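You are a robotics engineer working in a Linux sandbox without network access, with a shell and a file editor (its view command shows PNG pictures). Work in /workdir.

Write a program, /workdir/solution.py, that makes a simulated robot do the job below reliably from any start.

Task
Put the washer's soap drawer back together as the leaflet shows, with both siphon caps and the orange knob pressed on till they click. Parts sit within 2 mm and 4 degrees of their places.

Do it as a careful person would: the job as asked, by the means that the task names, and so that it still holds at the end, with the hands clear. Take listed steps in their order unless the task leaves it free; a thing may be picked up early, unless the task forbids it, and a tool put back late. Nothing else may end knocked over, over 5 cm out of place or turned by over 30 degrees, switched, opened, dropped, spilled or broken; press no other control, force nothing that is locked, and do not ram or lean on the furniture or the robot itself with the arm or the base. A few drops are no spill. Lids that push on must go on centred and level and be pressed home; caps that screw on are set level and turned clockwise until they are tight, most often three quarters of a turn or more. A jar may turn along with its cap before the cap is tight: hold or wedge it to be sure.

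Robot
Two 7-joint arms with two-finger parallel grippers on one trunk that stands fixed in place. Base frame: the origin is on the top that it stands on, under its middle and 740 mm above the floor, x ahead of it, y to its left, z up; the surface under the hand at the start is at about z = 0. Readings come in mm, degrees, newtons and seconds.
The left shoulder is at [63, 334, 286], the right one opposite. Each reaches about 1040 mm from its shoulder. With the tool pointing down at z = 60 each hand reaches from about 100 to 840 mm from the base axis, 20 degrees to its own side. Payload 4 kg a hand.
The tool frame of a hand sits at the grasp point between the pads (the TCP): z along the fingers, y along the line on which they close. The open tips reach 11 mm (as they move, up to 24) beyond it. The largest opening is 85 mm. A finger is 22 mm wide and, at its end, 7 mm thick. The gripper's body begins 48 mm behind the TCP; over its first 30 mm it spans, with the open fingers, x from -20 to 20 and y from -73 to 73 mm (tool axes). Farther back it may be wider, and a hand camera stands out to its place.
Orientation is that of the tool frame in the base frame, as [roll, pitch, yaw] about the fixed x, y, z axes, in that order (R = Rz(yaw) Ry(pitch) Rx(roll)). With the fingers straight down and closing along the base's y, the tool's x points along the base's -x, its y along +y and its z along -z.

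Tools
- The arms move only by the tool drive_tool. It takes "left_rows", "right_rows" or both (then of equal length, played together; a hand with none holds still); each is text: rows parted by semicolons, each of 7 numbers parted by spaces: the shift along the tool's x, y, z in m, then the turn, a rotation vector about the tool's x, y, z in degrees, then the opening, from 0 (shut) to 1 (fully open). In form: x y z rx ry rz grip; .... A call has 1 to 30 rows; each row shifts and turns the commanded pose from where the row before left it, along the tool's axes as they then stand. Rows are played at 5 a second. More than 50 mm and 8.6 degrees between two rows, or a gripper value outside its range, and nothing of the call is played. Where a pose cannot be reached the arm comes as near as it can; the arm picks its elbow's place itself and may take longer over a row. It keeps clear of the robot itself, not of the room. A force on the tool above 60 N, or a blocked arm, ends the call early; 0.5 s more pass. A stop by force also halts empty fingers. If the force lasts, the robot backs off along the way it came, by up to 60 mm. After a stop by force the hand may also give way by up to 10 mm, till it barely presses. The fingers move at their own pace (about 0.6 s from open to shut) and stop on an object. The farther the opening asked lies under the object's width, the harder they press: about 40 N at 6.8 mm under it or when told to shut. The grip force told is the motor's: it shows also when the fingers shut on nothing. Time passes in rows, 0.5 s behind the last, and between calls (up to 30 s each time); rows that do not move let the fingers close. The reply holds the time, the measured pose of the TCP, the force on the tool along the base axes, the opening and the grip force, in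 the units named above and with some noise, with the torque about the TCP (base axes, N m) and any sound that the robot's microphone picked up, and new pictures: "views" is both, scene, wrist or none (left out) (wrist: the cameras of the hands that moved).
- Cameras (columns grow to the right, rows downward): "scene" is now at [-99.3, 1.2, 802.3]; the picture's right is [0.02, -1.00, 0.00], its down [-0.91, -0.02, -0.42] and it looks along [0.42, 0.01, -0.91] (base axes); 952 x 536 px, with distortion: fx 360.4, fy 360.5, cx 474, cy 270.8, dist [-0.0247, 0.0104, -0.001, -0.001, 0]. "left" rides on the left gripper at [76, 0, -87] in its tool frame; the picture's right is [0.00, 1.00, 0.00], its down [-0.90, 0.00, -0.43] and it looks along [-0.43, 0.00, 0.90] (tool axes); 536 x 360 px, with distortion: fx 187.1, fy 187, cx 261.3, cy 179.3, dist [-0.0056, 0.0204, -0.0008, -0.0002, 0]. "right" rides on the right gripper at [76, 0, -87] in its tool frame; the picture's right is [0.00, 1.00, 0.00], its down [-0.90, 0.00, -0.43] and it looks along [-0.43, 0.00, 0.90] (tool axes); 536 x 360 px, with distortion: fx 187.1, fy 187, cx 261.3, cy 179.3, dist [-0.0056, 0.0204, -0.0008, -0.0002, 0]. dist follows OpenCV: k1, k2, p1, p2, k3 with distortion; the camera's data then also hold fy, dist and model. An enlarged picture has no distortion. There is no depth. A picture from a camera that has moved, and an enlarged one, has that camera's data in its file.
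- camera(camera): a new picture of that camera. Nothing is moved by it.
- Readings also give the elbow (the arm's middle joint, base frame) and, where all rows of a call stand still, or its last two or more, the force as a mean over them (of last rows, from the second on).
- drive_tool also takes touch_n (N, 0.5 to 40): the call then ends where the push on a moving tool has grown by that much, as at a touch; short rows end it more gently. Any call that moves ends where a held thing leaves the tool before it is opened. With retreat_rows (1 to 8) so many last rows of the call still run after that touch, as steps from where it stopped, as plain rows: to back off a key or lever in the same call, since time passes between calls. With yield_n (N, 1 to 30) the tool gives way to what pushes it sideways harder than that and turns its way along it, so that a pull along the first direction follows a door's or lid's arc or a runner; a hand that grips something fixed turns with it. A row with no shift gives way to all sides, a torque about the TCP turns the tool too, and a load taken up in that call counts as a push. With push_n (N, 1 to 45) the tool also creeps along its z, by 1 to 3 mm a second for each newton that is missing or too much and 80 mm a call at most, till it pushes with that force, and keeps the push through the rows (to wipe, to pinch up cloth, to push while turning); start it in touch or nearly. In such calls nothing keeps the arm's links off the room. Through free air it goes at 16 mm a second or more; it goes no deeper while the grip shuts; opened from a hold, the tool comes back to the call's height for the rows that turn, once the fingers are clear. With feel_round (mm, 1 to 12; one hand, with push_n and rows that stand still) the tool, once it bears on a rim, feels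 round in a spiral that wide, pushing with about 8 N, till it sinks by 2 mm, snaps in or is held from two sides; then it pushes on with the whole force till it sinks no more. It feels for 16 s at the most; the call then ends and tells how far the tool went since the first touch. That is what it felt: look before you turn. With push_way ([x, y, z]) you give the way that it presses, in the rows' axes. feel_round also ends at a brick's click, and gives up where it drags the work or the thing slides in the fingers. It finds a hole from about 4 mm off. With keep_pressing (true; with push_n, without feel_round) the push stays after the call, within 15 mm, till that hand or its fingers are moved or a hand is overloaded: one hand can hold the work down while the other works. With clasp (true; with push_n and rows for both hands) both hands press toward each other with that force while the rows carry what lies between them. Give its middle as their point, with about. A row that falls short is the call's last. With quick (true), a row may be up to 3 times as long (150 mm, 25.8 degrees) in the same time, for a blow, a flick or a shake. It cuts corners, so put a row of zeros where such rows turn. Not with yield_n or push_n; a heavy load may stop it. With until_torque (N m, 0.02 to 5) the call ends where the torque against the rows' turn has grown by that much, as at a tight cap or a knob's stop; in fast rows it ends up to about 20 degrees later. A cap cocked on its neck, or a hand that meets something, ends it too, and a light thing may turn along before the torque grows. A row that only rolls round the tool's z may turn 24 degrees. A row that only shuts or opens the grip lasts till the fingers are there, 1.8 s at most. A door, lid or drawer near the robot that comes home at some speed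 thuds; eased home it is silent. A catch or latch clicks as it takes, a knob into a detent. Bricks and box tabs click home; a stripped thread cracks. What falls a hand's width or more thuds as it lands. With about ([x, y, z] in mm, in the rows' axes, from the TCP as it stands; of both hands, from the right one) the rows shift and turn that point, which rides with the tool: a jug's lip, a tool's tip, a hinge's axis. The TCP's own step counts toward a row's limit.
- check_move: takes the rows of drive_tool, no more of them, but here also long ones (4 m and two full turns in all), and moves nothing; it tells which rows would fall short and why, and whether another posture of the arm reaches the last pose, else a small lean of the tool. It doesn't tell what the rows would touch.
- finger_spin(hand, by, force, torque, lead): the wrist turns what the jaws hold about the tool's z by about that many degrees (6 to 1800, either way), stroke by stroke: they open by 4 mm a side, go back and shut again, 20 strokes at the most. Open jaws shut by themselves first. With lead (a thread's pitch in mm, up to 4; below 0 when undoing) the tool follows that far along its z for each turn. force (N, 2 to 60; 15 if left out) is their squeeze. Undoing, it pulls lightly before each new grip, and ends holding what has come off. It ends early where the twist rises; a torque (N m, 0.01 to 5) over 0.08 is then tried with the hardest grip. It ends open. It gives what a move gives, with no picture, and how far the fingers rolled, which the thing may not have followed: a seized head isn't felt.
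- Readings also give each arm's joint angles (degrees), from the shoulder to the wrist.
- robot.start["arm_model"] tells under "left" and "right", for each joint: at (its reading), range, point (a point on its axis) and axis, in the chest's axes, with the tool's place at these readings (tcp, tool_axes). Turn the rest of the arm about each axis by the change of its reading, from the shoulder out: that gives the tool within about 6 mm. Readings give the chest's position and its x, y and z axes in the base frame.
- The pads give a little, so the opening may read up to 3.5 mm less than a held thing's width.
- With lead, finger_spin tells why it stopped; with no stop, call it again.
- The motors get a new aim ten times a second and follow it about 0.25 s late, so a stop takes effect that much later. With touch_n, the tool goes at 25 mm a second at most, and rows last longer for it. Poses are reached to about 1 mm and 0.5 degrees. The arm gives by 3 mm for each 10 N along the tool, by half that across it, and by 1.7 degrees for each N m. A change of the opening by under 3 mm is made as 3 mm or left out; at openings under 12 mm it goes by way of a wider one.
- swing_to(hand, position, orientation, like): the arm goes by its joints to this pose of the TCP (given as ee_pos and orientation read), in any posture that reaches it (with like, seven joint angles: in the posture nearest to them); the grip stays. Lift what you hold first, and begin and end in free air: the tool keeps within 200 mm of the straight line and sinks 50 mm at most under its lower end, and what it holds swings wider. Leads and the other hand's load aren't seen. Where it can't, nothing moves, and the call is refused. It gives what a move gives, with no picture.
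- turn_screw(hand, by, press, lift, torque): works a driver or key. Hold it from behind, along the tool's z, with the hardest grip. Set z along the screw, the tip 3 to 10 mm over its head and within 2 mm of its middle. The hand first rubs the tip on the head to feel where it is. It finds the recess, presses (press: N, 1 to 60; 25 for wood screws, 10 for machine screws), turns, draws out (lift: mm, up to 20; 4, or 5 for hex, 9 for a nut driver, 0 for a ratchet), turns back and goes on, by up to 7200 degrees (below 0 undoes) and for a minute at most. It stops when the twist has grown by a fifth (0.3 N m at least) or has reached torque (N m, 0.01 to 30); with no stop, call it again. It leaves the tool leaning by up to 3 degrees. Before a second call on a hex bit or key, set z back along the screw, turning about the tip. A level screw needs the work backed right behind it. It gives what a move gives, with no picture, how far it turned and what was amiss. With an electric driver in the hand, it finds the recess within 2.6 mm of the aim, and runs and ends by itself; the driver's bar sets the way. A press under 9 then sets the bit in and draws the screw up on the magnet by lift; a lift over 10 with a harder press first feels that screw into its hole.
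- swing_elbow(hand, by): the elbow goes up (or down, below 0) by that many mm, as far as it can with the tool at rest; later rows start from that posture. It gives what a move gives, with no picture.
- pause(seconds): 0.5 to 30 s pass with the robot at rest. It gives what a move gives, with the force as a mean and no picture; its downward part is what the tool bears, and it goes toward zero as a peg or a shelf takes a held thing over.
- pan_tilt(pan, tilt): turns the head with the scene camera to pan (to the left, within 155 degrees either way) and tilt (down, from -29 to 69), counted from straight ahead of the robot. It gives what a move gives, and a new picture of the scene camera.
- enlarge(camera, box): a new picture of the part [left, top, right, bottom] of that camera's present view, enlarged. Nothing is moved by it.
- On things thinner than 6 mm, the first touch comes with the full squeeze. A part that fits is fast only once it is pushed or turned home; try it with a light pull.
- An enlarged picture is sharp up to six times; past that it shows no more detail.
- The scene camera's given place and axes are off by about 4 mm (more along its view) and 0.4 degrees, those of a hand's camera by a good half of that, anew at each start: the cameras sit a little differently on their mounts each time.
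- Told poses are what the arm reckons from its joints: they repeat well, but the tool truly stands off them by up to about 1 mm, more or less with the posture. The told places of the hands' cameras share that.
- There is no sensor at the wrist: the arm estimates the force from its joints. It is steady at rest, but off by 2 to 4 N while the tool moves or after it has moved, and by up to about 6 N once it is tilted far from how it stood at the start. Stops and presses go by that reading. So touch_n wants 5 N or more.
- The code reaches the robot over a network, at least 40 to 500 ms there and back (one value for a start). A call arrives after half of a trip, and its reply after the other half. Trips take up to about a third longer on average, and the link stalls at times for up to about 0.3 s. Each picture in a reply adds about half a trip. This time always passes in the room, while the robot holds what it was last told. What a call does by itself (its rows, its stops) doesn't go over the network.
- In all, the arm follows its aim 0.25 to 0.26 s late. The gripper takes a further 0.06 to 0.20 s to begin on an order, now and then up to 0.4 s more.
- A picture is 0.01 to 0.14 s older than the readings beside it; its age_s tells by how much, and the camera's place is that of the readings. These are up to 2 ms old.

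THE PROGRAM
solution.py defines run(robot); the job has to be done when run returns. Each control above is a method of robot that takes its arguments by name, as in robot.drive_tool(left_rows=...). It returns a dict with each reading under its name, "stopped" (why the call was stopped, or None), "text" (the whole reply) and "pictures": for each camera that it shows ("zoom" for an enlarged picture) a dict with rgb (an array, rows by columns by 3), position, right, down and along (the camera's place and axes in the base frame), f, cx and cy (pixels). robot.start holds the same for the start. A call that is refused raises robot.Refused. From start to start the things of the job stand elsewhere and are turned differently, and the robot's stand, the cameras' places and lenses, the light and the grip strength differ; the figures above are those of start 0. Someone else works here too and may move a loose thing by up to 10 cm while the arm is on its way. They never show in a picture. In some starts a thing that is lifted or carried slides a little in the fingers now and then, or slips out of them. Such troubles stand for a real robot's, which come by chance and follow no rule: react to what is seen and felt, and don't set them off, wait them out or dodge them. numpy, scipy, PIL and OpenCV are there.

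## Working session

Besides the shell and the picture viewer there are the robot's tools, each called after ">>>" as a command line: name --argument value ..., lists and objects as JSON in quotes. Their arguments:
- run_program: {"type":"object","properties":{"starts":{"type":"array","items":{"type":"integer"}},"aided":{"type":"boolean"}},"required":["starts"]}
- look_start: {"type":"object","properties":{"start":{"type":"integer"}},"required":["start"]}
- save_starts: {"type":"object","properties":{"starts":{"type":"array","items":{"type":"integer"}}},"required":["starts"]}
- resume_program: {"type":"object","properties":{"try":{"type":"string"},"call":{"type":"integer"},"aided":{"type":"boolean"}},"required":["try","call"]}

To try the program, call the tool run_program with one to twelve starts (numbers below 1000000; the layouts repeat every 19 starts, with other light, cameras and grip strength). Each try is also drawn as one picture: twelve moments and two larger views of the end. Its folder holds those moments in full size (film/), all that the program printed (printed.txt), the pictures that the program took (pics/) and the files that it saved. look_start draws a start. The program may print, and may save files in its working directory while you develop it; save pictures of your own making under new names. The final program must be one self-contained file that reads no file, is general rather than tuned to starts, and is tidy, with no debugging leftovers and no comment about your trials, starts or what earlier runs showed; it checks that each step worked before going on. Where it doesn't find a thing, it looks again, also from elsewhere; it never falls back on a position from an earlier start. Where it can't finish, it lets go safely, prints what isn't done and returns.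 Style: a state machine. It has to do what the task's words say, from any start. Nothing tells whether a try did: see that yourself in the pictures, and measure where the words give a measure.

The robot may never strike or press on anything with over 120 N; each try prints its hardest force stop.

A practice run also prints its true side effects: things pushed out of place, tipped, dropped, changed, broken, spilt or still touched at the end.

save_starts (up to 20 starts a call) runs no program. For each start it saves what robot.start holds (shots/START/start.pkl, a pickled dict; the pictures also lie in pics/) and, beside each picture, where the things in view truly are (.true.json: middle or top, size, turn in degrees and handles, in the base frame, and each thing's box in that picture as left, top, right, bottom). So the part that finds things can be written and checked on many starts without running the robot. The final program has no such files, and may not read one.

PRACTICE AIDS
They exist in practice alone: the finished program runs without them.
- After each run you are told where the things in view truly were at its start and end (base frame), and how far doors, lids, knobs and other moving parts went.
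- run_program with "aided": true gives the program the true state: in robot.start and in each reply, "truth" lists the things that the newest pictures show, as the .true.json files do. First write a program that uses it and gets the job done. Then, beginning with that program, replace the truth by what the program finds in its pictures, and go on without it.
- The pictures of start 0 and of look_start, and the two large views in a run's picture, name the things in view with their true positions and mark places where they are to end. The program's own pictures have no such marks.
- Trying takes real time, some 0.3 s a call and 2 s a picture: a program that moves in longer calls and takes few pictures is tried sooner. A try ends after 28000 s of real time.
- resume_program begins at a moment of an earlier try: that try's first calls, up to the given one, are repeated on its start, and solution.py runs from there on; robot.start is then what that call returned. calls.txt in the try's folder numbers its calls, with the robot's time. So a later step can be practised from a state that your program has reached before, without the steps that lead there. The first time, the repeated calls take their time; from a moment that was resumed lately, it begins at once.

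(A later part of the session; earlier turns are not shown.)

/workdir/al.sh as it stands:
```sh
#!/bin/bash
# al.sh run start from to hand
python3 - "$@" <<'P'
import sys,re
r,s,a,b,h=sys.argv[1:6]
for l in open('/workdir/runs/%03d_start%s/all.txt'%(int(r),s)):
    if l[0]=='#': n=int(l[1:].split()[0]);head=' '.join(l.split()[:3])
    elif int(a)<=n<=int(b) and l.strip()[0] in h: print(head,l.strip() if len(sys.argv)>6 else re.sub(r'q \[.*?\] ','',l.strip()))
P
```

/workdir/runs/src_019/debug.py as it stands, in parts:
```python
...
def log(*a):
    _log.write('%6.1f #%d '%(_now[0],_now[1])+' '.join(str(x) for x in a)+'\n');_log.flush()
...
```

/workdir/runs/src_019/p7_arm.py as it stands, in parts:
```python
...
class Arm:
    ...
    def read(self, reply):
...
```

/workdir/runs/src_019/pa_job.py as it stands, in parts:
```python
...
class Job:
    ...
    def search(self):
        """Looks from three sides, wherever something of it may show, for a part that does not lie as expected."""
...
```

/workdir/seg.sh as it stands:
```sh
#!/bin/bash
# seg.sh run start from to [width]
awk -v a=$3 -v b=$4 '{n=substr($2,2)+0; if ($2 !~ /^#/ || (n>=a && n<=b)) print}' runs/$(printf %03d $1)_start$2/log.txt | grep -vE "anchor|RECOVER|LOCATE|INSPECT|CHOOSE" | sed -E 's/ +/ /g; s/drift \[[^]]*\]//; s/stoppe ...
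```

>>> run_program --starts '[123,124,125,126,127,128,129,130,131,132,133,134]' --aided true

```text
start 123: the program ran to its end; ended at 1883 s after 828 calls; force stops 0; side effects: none; picture: runs/019_start123/film.png
truly, at the start (base frame, mm): long grey divider middle [369.0, 205.0, 21.0], turned -90.0 degrees; short white divider middle [365.0, 375.0, 34.0], turned -90.0 degrees; green liquid gate middle [265.0, 375.0, 41.0], turned -90.0 degrees; blue softener cover middle [432.0, -104.0, 23.0], turned -177.0 degrees; white drawer front middle [99.0, -150.0, 36.0], turned 95.0 degrees; blue siphon cap middle [280.0, -223.0, 19.0], turned 68.0 degrees; yellow siphon cap middle [348.0, -287.0, 10.0], turned -176.0 degrees; orange release knob middle [429.0, -220.0, 20.0], turned -83.0 degrees; soap drawer leaflet middle [593.0, 90.0, 133.0], turned -90.0 degrees; soap drawer tub middle [319.0, 90.0, 37.0], turned -90.0 degrees; green work board middle [320.0, 90.0, 12.0], turned -90.0 degrees
truly, at the end (base frame, mm): long grey divider middle [331.0, 91.0, 38.0], turned -90.0 degrees; short white divider middle [361.0, 49.0, 38.0], turned -90.0 degrees; green liquid gate middle [361.0, 132.0, 45.0], turned -90.0 degrees; blue softener cover middle [291.0, 48.0, 72.0], turned -90.0 degrees; white drawer front middle [202.0, 91.0, 48.0], turned -90.0 degrees; blue siphon cap middle [318.0, 48.0, 37.0], turned 90.0 degrees; yellow siphon cap middle [400.0, 49.0, 38.0], turned -166.0 degrees; orange release knob middle [404.0, 132.0, 60.0], turned 68.0 degrees; soap drawer tub middle [319.0, 90.0, 37.0], turned -90.0 degrees; green work board middle [320.0, 90.0, 12.0], turned -90.0 degrees; soap drawer leaflet middle [593.0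, 90.0, 133.0], turned -90.0 degrees

start 124: the program ran to its end; ended at 1771 s after 857 calls; force stops 0; side effects: none; picture: runs/019_start124/film.png
truly, at the start (base frame, mm): long grey divider middle [270.0, 215.0, 34.0], turned -90.0 degrees; short white divider middle [315.0, 325.0, 34.0], turned -90.0 degrees; green liquid gate middle [215.0, 325.0, 41.0], turned -90.0 degrees; blue softener cover middle [312.0, -135.0, 23.0], turned -90.0 degrees; white drawer front middle [172.0, -200.0, 45.0], turned -90.0 degrees; blue siphon cap middle [273.0, -226.0, 19.0], turned -46.0 degrees; yellow siphon cap middle [400.0, -270.0, 19.0], turned 0.0 degrees; orange release knob middle [404.0, -333.0, 15.0], turned 149.0 degrees; soap drawer leaflet middle [534.0, 54.0, 133.0], turned -88.0 degrees; soap drawer tub middle [269.0, 40.0, 37.0], turned -90.0 degrees; green work board middle [270.0, 40.0, 12.0], turned -90.0 degrees
truly, at the end (base frame, mm): long grey divider middle [280.0, 40.0, 38.0], turned -90.0 degrees; short white divider middle [310.0, -2.0, 38.0], turned -90.0 degrees; green liquid gate middle [310.0, 81.0, 45.0], turned -90.0 degrees; blue softener cover middle [240.0, -2.0, 72.0], turned -90.0 degrees; white drawer front middle [152.0, 40.0, 48.0], turned -90.0 degrees; yellow siphon cap middle [349.0, -3.0, 37.0], turned 91.0 degrees; orange release knob middle [354.0, 81.0, 60.0], turned -92.0 degrees; soap drawer tub middle [269.0, 40.0, 37.0], turned -90.0 degrees; green work board middle [270.0, 40.0, 12.0], turned -90.0 degrees; soap drawer leaflet middle [534.0, 54.0, 133.0], turned -88.0 degrees

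start 125: the program ran to its end; ended at 1595 s after 797 calls; force stops 0; side effects: none; picture: runs/019_start125/film.png
truly, at the start (base frame, mm): long grey divider middle [320.0, 215.0, 34.0], turned -90.0 degrees; short white divider middle [365.0, 325.0, 34.0], turned -90.0 degrees; green liquid gate middle [265.0, 325.0, 41.0], turned -90.0 degrees; blue softener cover middle [362.0, -135.0, 23.0], turned -90.0 degrees; white drawer front middle [222.0, -200.0, 45.0], turned -90.0 degrees; blue siphon cap middle [433.0, -356.0, 10.0], turned 167.0 degrees; yellow siphon cap middle [352.0, -209.0, 19.0], turned 0.0 degrees; orange release knob middle [288.0, -337.0, 12.0], turned -177.0 degrees; soap drawer leaflet middle [580.0, 30.0, 133.0], turned -90.0 degrees; soap drawer tub middle [319.0, 40.0, 37.0], turned -90.0 degrees; green work board middle [320.0, 40.0, 12.0], turned -90.0 degrees
truly, at the end (base frame, mm): long grey divider middle [330.0, 40.0, 38.0], turned -90.0 degrees; short white divider middle [360.0, -1.0, 38.0], turned -90.0 degrees; green liquid gate middle [361.0, 82.0, 45.0], turned -90.0 degrees; blue softener cover middle [291.0, -1.0, 72.0], turned -90.0 degrees; white drawer front middle [203.0, 40.0, 48.0], turned -90.0 degrees; yellow siphon cap middle [399.0, -2.0, 37.0], turned -148.0 degrees; orange release knob middle [404.0, 82.0, 60.0], turned 173.0 degrees; soap drawer tub middle [319.0, 40.0, 37.0], turned -90.0 degrees; green work board middle [320.0, 40.0, 12.0], turned -90.0 degrees; soap drawer leaflet middle [580.0, 30.0, 133.0], turned -90.0 degrees

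start 126: the program ran to its end; ended at 1989 s after 952 calls; force stops 0; side effects: none; picture: runs/019_start126/film.png
truly, at the start (base frame, mm): long grey divider middle [320.0, 115.0, 34.0], turned -90.0 degrees; short white divider middle [365.0, 225.0, 34.0], turned -90.0 degrees; green liquid gate middle [265.0, 225.0, 41.0], turned -90.0 degrees; blue softener cover middle [362.0, -235.0, 23.0], turned -90.0 degrees; white drawer front middle [222.0, -300.0, 45.0], turned -90.0 degrees; blue siphon cap middle [497.0, -415.0, 10.0], turned -73.0 degrees; yellow siphon cap middle [366.0, -336.0, 19.0], turned 95.0 degrees; orange release knob middle [344.0, -449.0, 12.0], turned -5.0 degrees; soap drawer leaflet middle [590.0, -64.0, 133.0], turned -91.0 degrees; soap drawer tub middle [319.0, -60.0, 37.0], turned -90.0 degrees; green work board middle [320.0, -60.0, 12.0], turned -90.0 degrees
truly, at the end (base frame, mm): long grey divider middle [331.0, -60.0, 38.0], turned -90.0 degrees; short white divider middle [361.0, -102.0, 38.0], turned 90.0 degrees; green liquid gate middle [361.0, -18.0, 45.0], turned -90.0 degrees; blue softener cover middle [292.0, -103.0, 72.0], turned -90.0 degrees; white drawer front middle [203.0, -60.0, 48.0], turned -90.0 degrees; blue siphon cap middle [319.0, -102.0, 37.0], turned 76.0 degrees; yellow siphon cap middle [400.0, -102.0, 37.0], turned -91.0 degrees; orange release knob middle [405.0, -18.0, 60.0], turned 171.0 degrees; soap drawer tub middle [320.0, -60.0, 37.0], turned -90.0 degrees; green work board middle [320.0, -60.0, 12.0], turned -90.0 degrees; soap drawer leaflet middle [590.0, -64.0, 133.0], turned -91.0 degrees

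start 127: the program ran to its end; ended at 2046 s after 958 calls; force stops 0; side effects: none; picture: runs/019_start127/film.png
truly, at the start (base frame, mm): long grey divider middle [270.0, 165.0, 34.0], turned -90.0 degrees; short white divider middle [315.0, 275.0, 34.0], turned -90.0 degrees; green liquid gate middle [215.0, 275.0, 41.0], turned -90.0 degrees; blue softener cover middle [346.0, -185.0, 23.0], turned -122.0 degrees; white drawer front middle [172.0, -250.0, 45.0], turned -90.0 degrees; blue siphon cap middle [341.0, -411.0, 10.0], turned -67.0 degrees; yellow siphon cap middle [247.0, -402.0, 10.0], turned -76.0 degrees; orange release knob middle [420.0, -377.0, 11.0], turned -157.0 degrees; soap drawer leaflet middle [540.0, -10.0, 133.0], turned -90.0 degrees; soap drawer tub middle [269.0, -10.0, 37.0], turned -90.0 degrees; green work board middle [270.0, -10.0, 12.0], turned -90.0 degrees
truly, at the end (base frame, mm): long grey divider middle [281.0, -10.0, 38.0], turned -90.0 degrees; short white divider middle [311.0, -52.0, 38.0], turned 90.0 degrees; green liquid gate middle [311.0, 33.0, 45.0], turned 90.0 degrees; blue softener cover middle [241.0, -51.0, 72.0], turned -90.0 degrees; white drawer front middle [153.0, -10.0, 48.0], turned -90.0 degrees; yellow siphon cap middle [350.0, -52.0, 37.0], turned 73.0 degrees; orange release knob middle [355.0, 32.0, 60.0], turned 44.0 degrees; soap drawer tub middle [270.0, -10.0, 37.0], turned -90.0 degrees; green work board middle [270.0, -10.0, 12.0], turned -90.0 degrees; soap drawer leaflet middle [540.0, -10.0, 133.0], turned -90.0 degrees

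start 128: the program ran to its end; ended at 1972 s after 924 calls; force stops 0; side effects: none; picture: runs/019_start128/film.png
truly, at the start (base frame, mm): long grey divider middle [320.0, 215.0, 34.0], turned -90.0 degrees; short white divider middle [365.0, 325.0, 34.0], turned -90.0 degrees; green liquid gate middle [265.0, 325.0, 41.0], turned -90.0 degrees; blue softener cover middle [336.0, -132.0, 23.0], turned -78.0 degrees; white drawer front middle [232.0, -305.0, 45.0], turned 27.0 degrees; blue siphon cap middle [425.0, -343.0, 10.0], turned -128.0 degrees; yellow siphon cap middle [387.0, -217.0, 19.0], turned 88.0 degrees; orange release knob middle [453.0, -215.0, 20.0], turned 99.0 degrees; soap drawer leaflet middle [576.0, 105.0, 133.0], turned -89.0 degrees; soap drawer tub middle [319.0, 40.0, 37.0], turned -90.0 degrees; green work board middle [320.0, 40.0, 12.0], turned -90.0 degrees
truly, at the end (base frame, mm): long grey divider middle [330.0, 41.0, 38.0], turned -90.0 degrees; short white divider middle [355.0, -1.0, 35.0], turned 90.0 degrees; green liquid gate middle [360.0, 83.0, 45.0], turned -90.0 degrees; blue softener cover middle [291.0, -1.0, 72.0], turned -90.0 degrees; white drawer front middle [203.0, 40.0, 48.0], turned -90.0 degrees; blue siphon cap middle [318.0, -2.0, 37.0], turned -155.0 degrees; yellow siphon cap middle [399.0, -1.0, 37.0], turned -36.0 degrees; orange release knob middle [404.0, 83.0, 60.0], turned -150.0 degrees; soap drawer tub middle [319.0, 40.0, 37.0], turned -90.0 degrees; green work board middle [320.0, 40.0, 12.0], turned -90.0 degrees; soap drawer leaflet middle [576.0, 105.0, 133.0], turned -89.0 degrees

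start 129: the program ran to its end; ended at 1621 s after 823 calls; force stops 0; side effects: none; picture: runs/019_start129/film.png
truly, at the start (base frame, mm): long grey divider middle [270.0, 215.0, 34.0], turned -90.0 degrees; short white divider middle [315.0, 325.0, 34.0], turned -90.0 degrees; green liquid gate middle [215.0, 325.0, 41.0], turned -90.0 degrees; blue softener cover middle [312.0, -135.0, 23.0], turned -90.0 degrees; white drawer front middle [172.0, -200.0, 45.0], turned -90.0 degrees; blue siphon cap middle [316.0, -234.0, 19.0], turned -117.0 degrees; yellow siphon cap middle [402.0, -301.0, 19.0], turned -2.0 degrees; orange release knob middle [242.0, -307.0, 20.0], turned -123.0 degrees; soap drawer leaflet middle [535.0, 54.0, 133.0], turned -91.0 degrees; soap drawer tub middle [269.0, 40.0, 37.0], turned -90.0 degrees; green work board middle [270.0, 40.0, 12.0], turned -90.0 degrees
truly, at the end (base frame, mm): long grey divider middle [280.0, 40.0, 38.0], turned -90.0 degrees; short white divider middle [311.0, -1.0, 38.0], turned -90.0 degrees; green liquid gate middle [310.0, 82.0, 45.0], turned -90.0 degrees; blue softener cover middle [241.0, -1.0, 72.0], turned -90.0 degrees; white drawer front middle [153.0, 41.0, 48.0], turned -90.0 degrees; blue siphon cap middle [268.0, -2.0, 37.0], turned -5.0 degrees; yellow siphon cap middle [349.0, -2.0, 37.0], turned 89.0 degrees; orange release knob middle [354.0, 82.0, 60.0], turned 144.0 degrees; soap drawer tub middle [269.0, 40.0, 37.0], turned -90.0 degrees; green work board middle [270.0, 40.0, 12.0], turned -90.0 degrees; soap drawer leaflet middle [535.0, 54.0, 133.0], turned -91.0 degrees

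start 130: the program ran to its end; ended at 2046 s after 923 calls; force stops 0; side effects: none; picture: runs/019_start130/film.png
truly, at the start (base frame, mm): long grey divider middle [320.0, 165.0, 34.0], turned -90.0 degrees; short white divider middle [365.0, 275.0, 34.0], turned -90.0 degrees; green liquid gate middle [265.0, 275.0, 41.0], turned -90.0 degrees; blue softener cover middle [362.0, -185.0, 23.0], turned -90.0 degrees; white drawer front middle [187.0, -240.0, 45.0], turned -95.0 degrees; blue siphon cap middle [435.0, -297.0, 19.0], turned -32.0 degrees; yellow siphon cap middle [346.0, -269.0, 19.0], turned 29.0 degrees; orange release knob middle [384.0, -429.0, 11.0], turned 114.0 degrees; soap drawer leaflet middle [581.0, -50.0, 133.0], turned -91.0 degrees; soap drawer tub middle [319.0, -10.0, 37.0], turned -90.0 degrees; green work board middle [320.0, -10.0, 12.0], turned -90.0 degrees
truly, at the end (base frame, mm): long grey divider middle [331.0, -10.0, 38.0], turned -90.0 degrees; short white divider middle [360.0, -53.0, 38.0], turned 89.0 degrees; green liquid gate middle [361.0, 31.0, 45.0], turned 90.0 degrees; blue softener cover middle [292.0, -51.0, 72.0], turned -90.0 degrees; white drawer front middle [203.0, -11.0, 48.0], turned -90.0 degrees; blue siphon cap middle [318.0, -52.0, 37.0], turned -1.0 degrees; yellow siphon cap middle [399.0, -53.0, 37.0], turned 44.0 degrees; orange release knob middle [404.0, 31.0, 60.0], turned 65.0 degrees; soap drawer tub middle [319.0, -10.0, 37.0], turned -90.0 degrees; green work board middle [320.0, -10.0, 12.0], turned -90.0 degrees; soap drawer leaflet middle [581.0, -50.0, 133.0], turned -91.0 degrees

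start 131: the program ran to its end; ended at 1569 s after 863 calls; force stops 0; side effects: none; picture: runs/019_start131/film.png
truly, at the start (base frame, mm): long grey divider middle [353.0, 292.0, 15.0], turned -143.0 degrees; short white divider middle [365.0, 375.0, 34.0], turned -90.0 degrees; green liquid gate middle [265.0, 375.0, 41.0], turned -90.0 degrees; blue softener cover middle [388.0, -78.0, 23.0], turned 116.0 degrees; white drawer front middle [222.0, -150.0, 45.0], turned -90.0 degrees; blue siphon cap middle [323.0, -193.0, 19.0], turned 37.0 degrees; yellow siphon cap middle [443.0, -178.0, 19.0], turned 0.0 degrees; orange release knob middle [352.0, -246.0, 20.0], turned 14.0 degrees; soap drawer leaflet middle [583.0, 91.0, 133.0], turned -89.0 degrees; soap drawer tub middle [319.0, 90.0, 37.0], turned -90.0 degrees; green work board middle [320.0, 90.0, 12.0], turned -90.0 degrees
truly, at the end (base frame, mm): long grey divider middle [330.0, 90.0, 38.0], turned -90.0 degrees; short white divider middle [361.0, 48.0, 38.0], turned -90.0 degrees; green liquid gate middle [361.0, 132.0, 45.0], turned -90.0 degrees; blue softener cover middle [291.0, 48.0, 72.0], turned -90.0 degrees; white drawer front middle [202.0, 90.0, 48.0], turned -90.0 degrees; yellow siphon cap middle [399.0, 48.0, 37.0], turned -64.0 degrees; soap drawer tub middle [319.0, 90.0, 37.0], turned -90.0 degrees; green work board middle [320.0, 90.0, 12.0], turned -90.0 degrees; soap drawer leaflet middle [583.0, 91.0, 133.0], turned -89.0 degrees

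start 132: the program ran to its end; ended at 1934 s after 878 calls; force stops 0; side effects: none; picture: runs/019_start132/film.png
truly, at the start (base frame, mm): long grey divider middle [270.0, 265.0, 34.0], turned -90.0 degrees; short white divider middle [315.0, 375.0, 34.0], turned -90.0 degrees; green liquid gate middle [215.0, 375.0, 41.0], turned -90.0 degrees; blue softener cover middle [285.0, -103.0, 23.0], turned 90.0 degrees; white drawer front middle [172.0, -150.0, 45.0], turned -90.0 degrees; blue siphon cap middle [397.0, -165.0, 19.0], turned 139.0 degrees; yellow siphon cap middle [347.0, -316.0, 10.0], turned -173.0 degrees; orange release knob middle [239.0, -183.0, 20.0], turned -73.0 degrees; soap drawer leaflet middle [541.0, 67.0, 133.0], turned -92.0 degrees; soap drawer tub middle [269.0, 90.0, 37.0], turned -90.0 degrees; green work board middle [270.0, 90.0, 12.0], turned -90.0 degrees
truly, at the end (base frame, mm): long grey divider middle [280.0, 90.0, 38.0], turned -90.0 degrees; short white divider middle [311.0, 47.0, 38.0], turned 90.0 degrees; green liquid gate middle [311.0, 132.0, 45.0], turned -90.0 degrees; blue softener cover middle [241.0, 48.0, 72.0], turned -90.0 degrees; white drawer front middle [152.0, 89.0, 48.0], turned -90.0 degrees; blue siphon cap middle [268.0, 47.0, 37.0], turned 135.0 degrees; soap drawer tub middle [269.0, 89.0, 37.0], turned -90.0 degrees; green work board middle [270.0, 90.0, 12.0], turned -90.0 degrees; soap drawer leaflet middle [543.0, 67.0, 133.0], turned -92.0 degrees

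start 133: the program ran to its end; ended at 1741 s after 884 calls; force stops 0; side effects: none; picture: runs/019_start133/film.png
truly, at the start (base frame, mm): long grey divider middle [320.0, 265.0, 34.0], turned -90.0 degrees; short white divider middle [365.0, 375.0, 34.0], turned -90.0 degrees; green liquid gate middle [265.0, 375.0, 41.0], turned -90.0 degrees; blue softener cover middle [362.0, -85.0, 23.0], turned -90.0 degrees; white drawer front middle [148.0, -148.0, 41.0], turned 109.0 degrees; blue siphon cap middle [339.0, -157.0, 19.0], turned 132.0 degrees; yellow siphon cap middle [402.0, -294.0, 10.0], turned 41.0 degrees; orange release knob middle [388.0, -227.0, 20.0], turned 60.0 degrees; soap drawer leaflet middle [584.0, 101.0, 133.0], turned -91.0 degrees; soap drawer tub middle [319.0, 90.0, 37.0], turned -90.0 degrees; green work board middle [320.0, 90.0, 12.0], turned -90.0 degrees
truly, at the end (base frame, mm): long grey divider middle [331.0, 91.0, 38.0], turned -90.0 degrees; short white divider middle [361.0, 48.0, 38.0], turned -90.0 degrees; green liquid gate middle [361.0, 133.0, 45.0], turned 90.0 degrees; blue softener cover middle [291.0, 48.0, 72.0], turned -90.0 degrees; white drawer front middle [203.0, 90.0, 48.0], turned -90.0 degrees; blue siphon cap middle [319.0, 49.0, 37.0], turned 89.0 degrees; yellow siphon cap middle [400.0, 49.0, 37.0], turned -90.0 degrees; orange release knob middle [405.0, 133.0, 60.0], turned 36.0 degrees; soap drawer tub middle [320.0, 91.0, 37.0], turned -90.0 degrees; green work board middle [320.0, 90.0, 12.0], turned -90.0 degrees; soap drawer leaflet middle [584.0, 101.0, 133.0], turned -91.0 degrees

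start 134: the program ran to its end; ended at 1255 s after 708 calls; force stops 0; side effects: none; picture: runs/019_start134/film.png
truly, at the start (base frame, mm): long grey divider middle [320.0, 215.0, 34.0], turned -90.0 degrees; short white divider middle [365.0, 325.0, 34.0], turned -90.0 degrees; green liquid gate middle [265.0, 325.0, 41.0], turned -90.0 degrees; blue softener cover middle [362.0, -135.0, 23.0], turned -90.0 degrees; white drawer front middle [222.0, -200.0, 45.0], turned -90.0 degrees; blue siphon cap middle [424.0, -358.0, 10.0], turned -94.0 degrees; yellow siphon cap middle [518.0, -335.0, 10.0], turned 172.0 degrees; orange release knob middle [377.0, -236.0, 20.0], turned 26.0 degrees; soap drawer leaflet middle [581.0, 54.0, 133.0], turned -92.0 degrees; soap drawer tub middle [319.0, 40.0, 37.0], turned -90.0 degrees; green work board middle [320.0, 40.0, 12.0], turned -90.0 degrees
truly, at the end (base frame, mm): long grey divider middle [330.0, 41.0, 38.0], turned -90.0 degrees; short white divider middle [360.0, 0.0, 38.0], turned -90.0 degrees; green liquid gate middle [360.0, 83.0, 45.0], turned -90.0 degrees; blue softener cover middle [292.0, -1.0, 72.0], turned -90.0 degrees; white drawer front middle [203.0, 41.0, 48.0], turned -90.0 degrees; blue siphon cap middle [319.0, -1.0, 37.0], turned -73.0 degrees; yellow siphon cap middle [400.0, -1.0, 37.0], turned -135.0 degrees; orange release knob middle [405.0, 83.0, 60.0], turned 0.0 degrees; soap drawer tub middle [320.0, 41.0, 37.0], turned -90.0 degrees; green work board middle [320.0, 40.0, 12.0], turned -90.0 degrees; soap drawer leaflet middle [581.0, 54.0, 133.0], turned -92.0 degrees
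```

```bash
cd /workdir && ./seg.sh 19 123 25 135 170 | grep -vE "pre sup|measure"; ls runs/019_start123 | grep -vE "^[ds][0-9]{4}"
```

```text
 85.0 #30 pick right cost 16.5 grip [ -21.63 -4.6 14.24 -136.54 -14.35 -104.77] 20.8 False skew [0. 0. 0.] open 35 slant 17 cpu 4
 94.0 #33 TAKE yellow siphon cap
 109.5 #40 HAND_OVER yellow siphon cap
 116.6 #43 load sup 0.81 n 176 chg [ 0.77 0.71 -0.24 -0.21 -0.92 -0.44]  vs grip [ 0.88 0.66 0.06 0.07 -0.98 -0.75] w 20.0 
 121.9 #47 load sup 0.79 n 390 chg [-1.18 0.03 2.49 -0.1 -1.02 -0.43]  vs grip [-0.05 0.66 2.57 -0.02 -2.01 -1.18] w 20.0 
 137.8 #54 CARRY yellow siphon cap
 152.5 #59 INDUCED at [ 70. -43. 99.]
 154.0 #60 !! SETBACK it slipped out of the fingers
 160.1 #63 at {'yellow': ([404, 49, 32], [399.0, 48.0, 38.0])}
 188.0 #71 REACH_OVER yellow siphon cap
 196.3 #73 PRESS yellow siphon cap
 204.2 #76 > drive_tool right {'touch_n': 8.0} touch [] p [399.9, 48.4, 80.6] F [1.2, -0.8, 1.3] w 0.0
 206.4 #77 > drive_tool right {'push_n': 25.0} None ['heard: snap'] p [399.9, 48.8, 79.2] F [-2.5, -5.5, 23.4] w 0.0
 209.3 #78 CHECK yellow siphon cap
 209.3 #84 check sup 0.74 n 669 chg [ 0.07 -0.19 0.45 -0.04 0.01 -0.4 ] True
 217.0 #86 at {'blue s': ([278, -222, 23], [280.0, -223.0, 19.0])}
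 238.2 #92 pick left cost 11.8 grip [-16.59 0. 8. 0. 90. 0. ] 20.8 False skew [0. 0. 0.] open 35 slant 2 cpu 5
 258.4 #97 TAKE blue siphon cap
 272.4 #103 HAND_OVER blue siphon cap
 281.1 #106 load sup 0.83 n 181 chg [-0.72 0.18 -0.6 -0.02 -1.19 0.49]  vs grip [-0.74 0.18 0.28 -0.02 -1.2 0.42] w 19.7 
 288.4 #110 load sup 0.71 n 370 chg [-0.37 0.13 0.05 -0.01 1.72 0.07]  vs grip [-1.52 0.31 0.35 -0.02 0.51 0.5 ] w 19.7 
 303.6 #117 CARRY blue siphon cap
 309.6 #120 INDUCED at [-30. 174. 146.]
 311.0 #121 !! SETBACK it slipped out of the fingers
 315.9 #123 at {'blue s': ([265, 272, 19], [264.0, 271.0, 19.0])}
 343.8 #135 pick left cost 16.6 grip [-21.87 -4.65 -4.05 -6.28 59.77 10.88] 20.8 False skew [0. 0. 0.] open 35 slant 34 cpu 5
all.txt
calls.txt
film
film.png
log.txt
pics
printed.txt
solution.py
```

```bash
cd /workdir && ./seg.sh 19 128 560 640 170; ls runs/019_start128/d06[0-4]*.jpg runs/019_start128/d05[7-9]*.jpg
```

```text
1120.8 #560 measure short divider sup 0.98 [502] mid [364.56 325.11 35.79] rot [ 0.08 0.08 -179.92] 
1120.8 #560 pick left cost 5.6 grip [ 0. 0. 46.19 127.28 -127.28 0. ] 4 True skew [0. 0. 0.] open 18 slant 0 cpu 1
1135.4 #566 pre sup 1.00 n 150 chg [ 0.64 -0.78 0.06 -0.01 -0.06 -0.05] 
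1135.4 #566 TAKE short divider
1138.2 #568 pre sup 0.91 n 159 chg [ 0.16 0.09 0.05 -0. 0.02 -0.1 ] 
1147.3 #572 CARRY short divider
1151.4 #574 INDUCED at [ 33. -34. 164.]
1152.6 #575 !! SETBACK it slipped out of the fingers
1157.9 #578 at {'short ': (None, [356.0, -1.0, 35.0])}
1157.9 #578 SEARCH short divider
1174.6 #589 hunt spot [350. 21. 30.] truth [356.0, -1.0, 35.0] 90
1174.6 #589 measure short divider sup 0.90 [621, 478] mid [355.89 -1.31 36.79] rot [ 109.5 -30.24 -108.81] 
1174.6 #589 !! SETBACK there is no room for the fingers
1196.0 #591 at {'short ': ([356, -1, 34], [356.0, -1.0, 35.0])}
1196.0 #591 SEARCH short divider
1229.3 #607 hunt spot [350. 21. 30.] truth [356.0, -1.0, 35.0] 90
1229.3 #607 measure short divider sup 0.87 [598, 455] mid [355.48 -1.41 37.29] rot [ 109.48 -30.18 -108.89] 
1229.3 #607 pick right cost 19.4 grip [-24.1 6.14 25.5 -54.43 88.54 -88.54] 51 False skew [ 21. 5. -26.] open 72 slant 5 cpu 9
1258.7 #612 pre sup 0.97 n 127 chg [ 0.06 1.39 -0.06 -0.01 -0. -0.07] 
1258.7 #612 TAKE short divider
1261.4 #614 pre sup 0.98 n 121 chg [-0.29 0.07 -0.05 -0. 0.01 0.11] 
1272.2 #619 !! SETBACK the fingers missed it
1279.7 #623 at {'short ': ([355, 0, 37], [355.0, -1.0, 35.0])}
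1279.7 #623 SEARCH short divider
1303.6 #636 hunt spot [356. -23. 30.] truth [355.0, -1.0, 35.0] 90
1303.6 #636 measure short divider sup 0.90 [599, 439] mid [354.73 -0.94 36.76] rot [-25.01 -87.55 24.52] 
1303.6 #636 !! SETBACK there is no room for the fingers
1323.2 #638 at {'short ': ([355, -1, 34], [355.0, -1.0, 35.0])}
1323.2 #638 SEARCH short divider
runs/019_start128/d0589_measure_short_divider.jpg
runs/019_start128/d0607_measure_short_divider.jpg
runs/019_start128/d0636_measure_short_divider.jpg
```

```bash
cd /workdir && ls runs/019_start123/pics | head -5; ls runs/019_start123/film | head -20; grep -h "heard" runs/019_start123/log.txt | cut -c1-170; grep -h "snap" runs/018_start1[12]*/log.txt | awk '{print $0}' | sed -E 's/.*(push_n.: [0-9.]+|touch_n).*p \[[-0-9.]+, [-0-9.]+, ([0-9.]+)\].*F \[.*, ([-0-9.]+)\].*/\1 z\2 F\3/' | tr '\n' ';'
```

```text
000_left.json
000_left.png
000_right.json
000_right.png
000_scene.json
00_0s.png
01_49s.png
02_109s.png
03_160s.png
04_259s.png
05_416s.png
06_657s.png
07_857s.png
08_1065s.png
09_1254s.png
10_1547s.png
11_1883s.png
 206.4 #77    > drive_tool right {'push_n': 25.0} None ['heard: snap'] p [399.9, 48.8, 79.2] F [-2.5, -5.5, 23.4] w 0.0
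 539.5 #219    > drive_tool right {'push_n': 25.0} None ['heard: snap'] p [318.2, 49.0, 79.0] F [-4.3, -5.5, 26.8] w 0.0
 759.0 #325    > drive_tool left {'push_n': 25.0} None ['heard: snap'] p [404.9, 132.4, 94.5] F [-5.6, 3.2, 25.7] w 0.0
1266.9 #548    > drive_tool right {} None ['heard: pop'] p [322.4, 28.3, 78.8] F [0.8, -1.9, 6.5] w 9.6
1524.4 #663    > drive_tool left {} None ['heard: thud'] p [425.0, -113.0, 139.6] F [0.7, 1.5, -1.0] w 38.9
1687.4 #742    > drive_tool left {} None ['heard: thud'] p [165.4, -53.5, 192.3] F [0.2, 0.7, -1.7] w 38.9
push_n': 25.0 z79.8 F25.2;push_n': 25.0 z79.7 F24.4;push_n': 25.0 z94.8 F23.8;push_n': 25.0 z79.9 F24.3;push_n': 25.0 z79.8 F24.7;push_n': 35.0 z94.7 F35.5;push_n': 25.0 z80.2 F24.8;push_n': 25.0 z80.5 F23.9;push_n': 35.0 z95.3 F34.5;push_n': 35.0 z79.8 F34.7;push_n': 25.0 z79.7 F25.5;push_n': 25.0 z94.4 F25.5;push_n': 25.0 z79.6 F24.7;push_n': 35.0 z79.7 F33.7;push_n': 25.0 z93.5 F24.2;push_n': 25.0 z79.5 F25.6;push_n': 35.0 z79.7 F35.5;push_n': 25.0 z94.9 F25.8;push_n': 25.0 z79.8 F25.2;push_n': 25.0 z80.0 F24.4;push_n': 25.0 z94.7 F25.4;push_n': 25.0 z79.5 F24.8;push_n': 25.0 z79.7 F24.5;push_n': 25.0 z94.9 F24.9;push_n': 25.0 z79.9 F24.6;push_n': 35.0 z79.8 F35.9;push_n': 25.0 z94.3 F24.5;push_n': 25.0 z79.5 F25.4;push_n': 25.0 z79.7 F26.7;push_n': 25.0 z93.8 F25.8;push_n': 35.0 z80.1 F34.6;push_n': 25.0 z80.3 F23.1;push_n': 25.0 z94.6 F25.5;
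```

View /workdir/runs/019_start128/d0607_measure_short_divider.jpg

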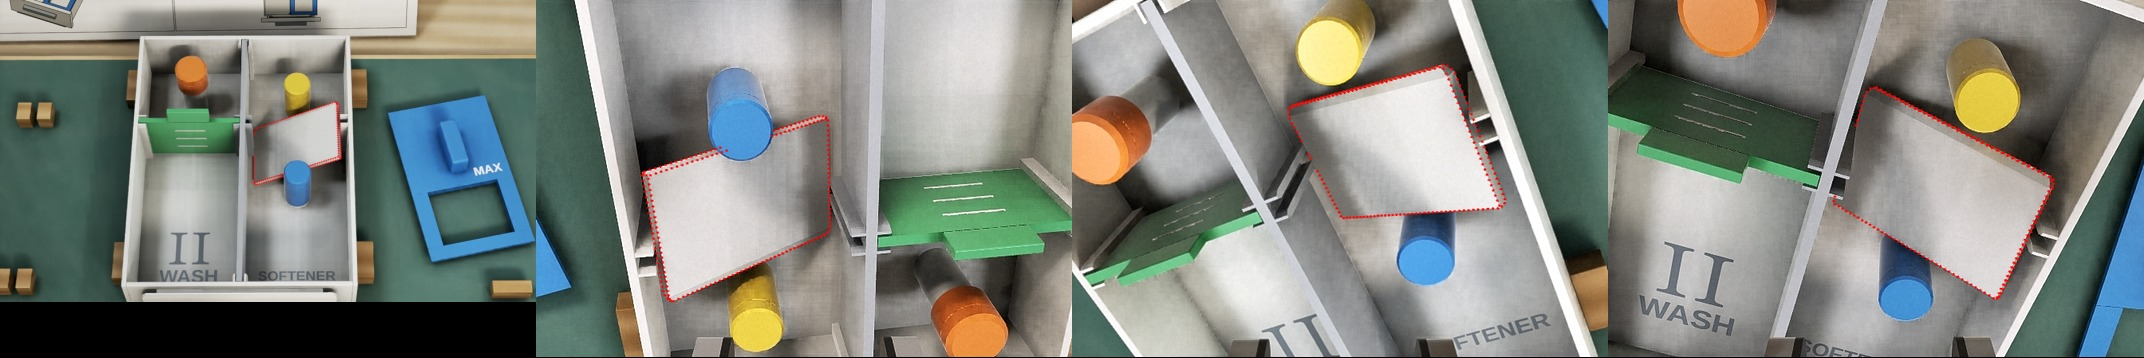

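```bash
cd /workdir && ./al.sh 19 128 612 620 r | cut -c1-150; ./seg.sh 19 123 525 570 170; grep -l "pop" runs/01[2-9]_start*/log.txt
```

```text
#613 1261.4 drive_tool r [375.8, 9.9, 99.6] [-159.2, -4.6, 115.0] F [0.7, -0.5, 0.4] w 71.4
#615 1262.5 drive_tool r [374.7, 9.8, 99.5] [-159.2, -4.6, 115.0] F [0.8, -0.5, 0.6] w 71.4
#616 1266.0 drive_tool r [359.0, 7.0, 60.5] [-158.7, -4.8, 115.0] F [-0.3, -0.5, 1.5] w 71.4
#617 1267.2 drive_tool r [356.7, 6.0, 66.4] [-158.0, -5.0, 114.9] F [-5.6, -2.7, 13.6] w 44.9
#618 1269.2 drive_tool r [357.1, 6.2, 67.3] [-157.8, -5.1, 114.9] F [-0.4, -0.2, -0.1] w 72.5
#619 1272.2 drive_tool r [388.4, 12.7, 124.4] [-160.2, -4.4, 114.6] F [-0.2, 0.9, -0.4] w 72.5
#620 1274.0 drive_tool r [388.2, 12.3, 149.9] [-160.2, -4.4, 114.6] F [-0.1, 0.7, 0.7] w 72.5
1196.8 #525 INDUCED at [ 33. -37. 164.]
1198.2 #526 !! SETBACK it slipped out of the fingers
1203.9 #529 at {'short ': (None, [356.0, 43.0, 38.0])}
1203.9 #529 SEARCH short divider
1230.1 #541 hunt spot [347. 72. 30.] truth [356.0, 43.0, 38.0] 90
1230.1 #541 measure short divider sup 0.78 [485, 452] mid [356.09 43.56 38.38] rot [ 79.37 -47.21 36.52] 
1230.1 #541 pick right cost 26.1 grip [ 0. 51.63 46.61 77.75 77.75 -63.39] 4 False skew [ 28. 6. -24.] open 26 slant 55 cpu 12
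1257.5 #544 pre sup 0.90 n 157 chg [ 0.5 -0.66 0.12 -0.04 0.1 0.03] 
1257.5 #544 TAKE short divider
1260.9 #546 pre sup 0.95 n 175 chg [-0.07 -0.01 0.12 -0.02 0.06 0.1 ] 
1266.9 #548 > drive_tool right {} None ['heard: pop'] p [322.4, 28.3, 78.8] F [0.8, -1.9, 6.5] w 9.6
1271.7 #550 HAND_OVER short divider
1281.0 #553 load sup 0.74 n 64 chg [ 1.76 -0.59 2.1 -0.84 -3.12 0.65]  vs grip [-0. -0. 0. 0. 0. 0.] w 4.3 SLID
1281.0 #553 HAND_OVER short divider
1281.0 #554 load sup 0.79 n 67 chg [-0.04 -0.23 0.52 -0.21 -0.05 0.5 ]  vs grip [-0.03 -0.28 0.52 -0.21 -0.05 0.5 ] w 4.3 
1289.2 #558 load sup 0.59 n 128 chg [12.36 0.09 -8.23 -0.99 -2.34 -0.23]  vs grip [-0. -0. -0. 0. 0. 0.] w 4.3 SLID
1289.2 #558 HAND_OVER short divider
1300.6 #561 SET_DOWN short divider
1308.3 #563 > drive_tool right {'touch_n': 8.0} touch [] p [361.1, -250.7, 118.2] F [-0.8, -1.2, 0.9] w 4.1
1315.5 #566 !! SETBACK laid down to be taken anew
1318.3 #568 at {'short ': ([337, -301, 2], [335.0, -299.0, 7.0])}
runs/019_start123/log.txt
```

```bash
cd /workdir && ./seg.sh 19 124 500 625 150 | grep -vE "pre sup|hunt"; ./al.sh 19 124 521 527 lr | grep -E "drive" | cut -c1-130; ./seg.sh 19 134 468 520 150| grep -vE "pre sup|hunt"; ./seg.sh 19 130 260 310 150| grep -vE "pre sup|hunt"
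```

```text
1002.5 #500 INDUCED at [ 53. 25. 168.]
1003.6 #501 !! SETBACK it slipped out of the fingers
1006.9 #503 at {'short ': (None, [338.0, 73.0, 52.0])}
1006.9 #503 SEARCH short divider
1029.9 #516 measure short divider sup 0.67 [286, 202] mid [436.66 87.08 23.18] rot [ 0.83 -7.53 2.02] 
1029.9 #516 pick right cost 6.2 grip [ 0. 0. 58.19 127.28 127.28 0. ] 4 True skew [0. 0. 0.] open 18 slant 8 cpu 3
1045.4 #519 TAKE short divider
1058.8 #526 !! SETBACK the fingers missed it
1063.5 #529 at {'short ': ([436, 86, 23], [338.0, 73.0, 52.0])}
1063.5 #529 SEARCH short divider
1090.4 #542 measure short divider sup 0.67 [226, 117] mid [436.51 89.14 23.24] rot [ 0.09 -6.89 1.8 ] 
1090.4 #542 pick left cost 8.4 grip [ 0. -14. 58.19 127.28 -127.28 0. ] 4 True skew [0. 0. 0.] open 18 slant 7 cpu 3
1111.8 #546 TAKE short divider
1123.9 #552 !! SETBACK the fingers missed it
1130.4 #556 at {'short ': ([436, 89, 25], [338.0, 73.0, 52.0])}
1130.4 #556 SEARCH short divider
1160.8 #570 measure short divider sup 0.56 [144, 184] mid [435.08 87.77 30.29] rot [ 0.24 -7.34 1.97] 
1207.1 #584 measure short divider sup 0.50 [15, -1] mid [ 83.44 367.01 72.76] rot [ 68.9 -62.72 -56.1 ] 
1251.4 #597 measure short divider sup 0.80 [34, 31] mid [240.03 557.65 66.97] rot [114.37 -85.25 -3.52] 
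1251.4 #597 pick left cost 17.8 grip [ 0. 0. -8.19 -0. -0. -90. ] 4 False skew [0. 0. 0.] open 18 slant 37 cpu 5
1270.9 #600 !! SETBACK it has been moved
1274.0 #602 at {'short ': ([240, 558, 67], [338.0, 73.0, 52.0])}
1274.0 #602 SEARCH short divider
1306.4 #615 measure short divider sup 0.55 [132, 175] mid [435.69 98.71 24.39] rot [ 11.97 0.28 -177.75] 
1332.6 #624 measure short divider sup 0.36 [-58, -3] mid [185.93 584.52 32.35] rot [ 10.74 8.38 -90.1 ] 
#522 1049.4 drive_tool l [314.0, 506.2, 451.5] [-179.9, -0.2, 35.0] F [1.6, -0.7, 0.0] w 12.9
#522 1049.4 drive_tool r [426.3, 84.2, 97.5] [172.1, -0.6, 92.2] F [0.5, 0.2, 0.1] w 17.9
#523 1053.1 drive_tool l [313.9, 506.2, 451.6] [-179.9, -0.2, 35.0] F [1.6, -0.6, 0.0] w 12.9
#523 1053.1 drive_tool r [431.2, 85.1, 55.2] [172.4, -0.6, 92.0] F [1.1, 0.5, 0.6] w 17.9
#524 1054.2 drive_tool l [313.9, 506.2, 451.5] [-179.9, -0.2, 35.0] F [1.6, -0.6, -0.1] w 12.9
#524 1054.2 drive_tool r [431.2, 85.1, 55.4] [172.4, -0.7, 92.0] F [1.1, 0.5, 0.6] w 0.0
#525 1055.5 drive_tool l [313.9, 506.2, 451.5] [-179.9, -0.2, 35.0] F [1.7, -0.7, -0.1] w 12.9
#525 1055.5 drive_tool r [431.2, 85.1, 55.4] [172.4, -0.7, 92.0] F [1.0, 0.4, 0.7] w 17.9
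#526 1058.8 drive_tool l [313.9, 506.2, 451.5] [-179.9, -0.2, 35.0] F [1.6, -0.4, -0.1] w 12.9
#526 1058.8 drive_tool r [421.9, 84.8, 130.9] [172.4, -0.7, 92.0] F [-1.1, -1.2, 0.6] w 17.9
#527 1060.2 drive_tool l [314.0, 506.2, 451.5] [-179.9, -0.2, 35.0] F [1.8, -0.5, -0.1] w 12.9
#527 1060.2 drive_tool r [421.8, 84.5, 149.9] [172.4, -0.7, 92.0] F [-0.9, -1.1, 0.6] w 17.9
 830.9 #470 at {'short ': (None, [385.0, 79.0, 57.0])}
 830.9 #470 SEARCH short divider
 858.1 #486 measure short divider sup 0.54 [287, 133] mid [487.82 124.9 12.39] rot [174.75 -3.4 40.67] 
 883.1 #493 measure short divider sup 0.00 [0, 0] mid [117.03 346.06 80.97] rot [91.61 19.27 19.36] 
 905.5 #500 measure short divider sup 0.71 [117, 50] mid [ 141.61 -505.86 3.68] rot [ 59.28 58.59 -74.39] 
 905.5 #500 !! SETBACK there is no room for the fingers
 925.8 #502 at {'short ': ([142, -506, 4], [385.0, 79.0, 57.0])}
 925.8 #502 SEARCH short divider
 949.8 #516 measure short divider sup 0.92 [566, 355] mid [385.35 79.04 58.63] rot [ 25.41 61.41 144.75] 
 949.8 #516 pick right cost 13.3 grip [ 0. -26.1 67.45 -110.4 -110.4 -29.58] 4 True skew [0. 0. 0.] open 18 slant 20 cpu 2
 963.8 #519 TAKE short divider
 543.1 #260 INDUCED at [118. -49. 137.]
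 544.2 #261 > drive_tool right {} None ['heard: thud'] p [448.9, -58.9, 153.6] F [1.0, 0.0, 1.3] w 49.5
 544.2 #261 !! SETBACK it slipped out of the fingers
 547.6 #263 at {'orange': (None, [470.0, -61.0, 15.0])}
 547.6 #263 SEARCH orange knob
 578.1 #277 measure orange knob sup 0.50 [51, 53] mid [255.46 286.58 40.45] rot [38.67 57.89 59.65] 
 616.3 #289 measure orange knob sup 0.92 [117, 62] mid [269.02 285.46 6.15] rot [ 95.56 -50.7 -92.17] 
 616.3 #289 !! SETBACK there is no room for the fingers
 643.3 #292 at {'orange': ([269, 285, 6], [470.0, -61.0, 15.0])}
 643.3 #292 SEARCH orange knob
 678.8 #306 measure orange knob sup 0.50 [23, 30] mid [260.14 290.65 29.51] rot [-19.56 64.3 -29.93] 
```

```bash
cd /workdir && cat > m37.py <<'EOF'
import glob,re,numpy as np,collections
rows=[]
for f in sorted(glob.glob('runs/01[3-9]_start*/log.txt')):
    L=open(f).read().split('\n')
    for a,b in zip(L,L[1:]):
        m=re.search(r'#(\d+) +hunt spot \[(.*?)\] truth \[(.*?)\]',a);n=re.search(r'measure (\w+ \w+).*sup ([\d.]+) \[(.*?)\] mid \[(.*?)\]',b)
        if m and n:
            t=np.array(eval(m[3]));mid=np.array(n[4].split(),float);spot=np.array(m[2].split(),float)
            rows.append((n[1],float(n[2]),max(eval(n[3]+',')),np.linalg.norm(t-mid),np.linalg.norm(t-spot),f[5:-8],int(m[1])))
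by=collections.defaultdict(list)
for r in rows: by[r[0]].append(r)
for k,v in by.items():
    T=sorted((r for r in v if r[3]<8),key=lambda r:r[2]);F=sorted((r for r in v if r[3]>=8 and r[1]>.58),key=lambda r:-r[2])
    print(k,len(v),'true',len(T),'lowest:',' '.join('%.2f/%d'%r[1:3] for r in T[:6]),'median',T[len(T)//2][2] if T else '')
    print('    false:',' '.join('%.2f/%d(d%.0f,%s#%d)'%(r[1],r[2],r[3],r[5].replace('_start','.'),r[6]) for r in F[:8]))
EOF
python3 m37.py
```

```text
softener cover 15 true 15 lowest: 0.90/1426 0.87/1506 0.90/1530 0.87/1540 0.86/1602 0.87/1698 median 1815
    false: 
orange knob 17 true 10 lowest: 0.73/264 0.86/275 0.86/282 0.86/295 0.88/300 0.86/326 median 326
    false: 0.88/292(d131,015.10#298) 0.92/117(d401,019.130#289) 0.77/50(d348,015.10#276) 0.68/41(d346,015.10#260)
long divider 15 true 11 lowest: 0.86/1272 0.82/1349 0.88/1363 0.86/1369 0.89/1398 0.88/1410 median 1410
    false: 
drawer front 6 true 6 lowest: 0.68/818 0.82/974 0.79/1034 0.83/1190 0.92/1384 0.90/1548 median 1190
    false: 
short divider 38 true 24 lowest: 0.82/302 0.90/476 0.85/478 0.78/485 0.83/486 0.81/517 median 610
    false: 0.67/286(d104,019.124#516) 0.67/226(d104,019.124#542) 0.71/117(d636,019.134#500) 0.80/34(d495,019.124#597)
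blue siphon 2 true 2 lowest: 0.83/299 0.85/394 median 394
    false: 
green gate 21 true 21 lowest: 0.78/386 0.80/386 0.87/419 0.79/423 0.88/429 0.87/441 median 574
    false: 
yellow siphon 3 true 3 lowest: 0.87/199 0.84/213 0.81/231 median 213
    false: 
```

```bash
cd /workdir && cat > m38.py <<'EOF'
from dev import *
import re
for f in sorted(glob.glob('runs/01[5-9]_start*/log.txt')):
    L=open(f).read().split('\n');out=[];cur=None
    for l in L:
        if ' SEARCH ' in l: cur=[l.split()[1],l.split()[3]];out.append(cur)
        m=re.search(r'#(\d+) +hunt spot \[(.*?)\] truth \[(.*?)\]',l)
        if m:
            t=np.array(eval(m[3]));spot=np.array(m[2].split(),float)
            x=pickle.load(open(f[:-7]+'s%04d_hunt.pkl'%int(m[1]),'rb'));lost=x['parts'][x['part']]['lost_at']
            cur.append((int(np.linalg.norm((t-spot)[:2])),None if lost is None else int(np.linalg.norm((lost[:3,3]-spot)[:2]))))
    for o in out:
        if len(o)>3 or o[2:] and o[2][0]>45: print(f[5:-8],o)
EOF
python3 m38.py
```

```text
015_start10 ['#247', 'orange', (307, 306)]
015_start10 ['#263', 'orange', (310, 310)]
015_start10 ['#279', 'orange', (311, 311), (31, 31)]
015_start6 ['#566', 'short', (31, 33), (90, 92), (1, 1)]
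015_start7 ['#444', 'long', (1224, 862), (1174, 24), (892, 471), (1246, 277)]
015_start7 ['#719', 'short', (462, 482), (27, 46)]
019_start124 ['#556', 'short', (42, 48), (412, 416), (398, 404)]
019_start124 ['#602', 'short', (42, 48), (494, 501), (9, 0)]
019_start125 ['#570', 'short', (452, 461), (26, 16)]
019_start129 ['#771', 'drawer', (51, 48)]
019_start130 ['#263', 'orange', (351, 343), (412, 400)]
019_start130 ['#292', 'orange', (348, 340), (1, 20)]
019_start134 ['#470', 'short', (38, 33), (442, 449), (523, 523)]
```

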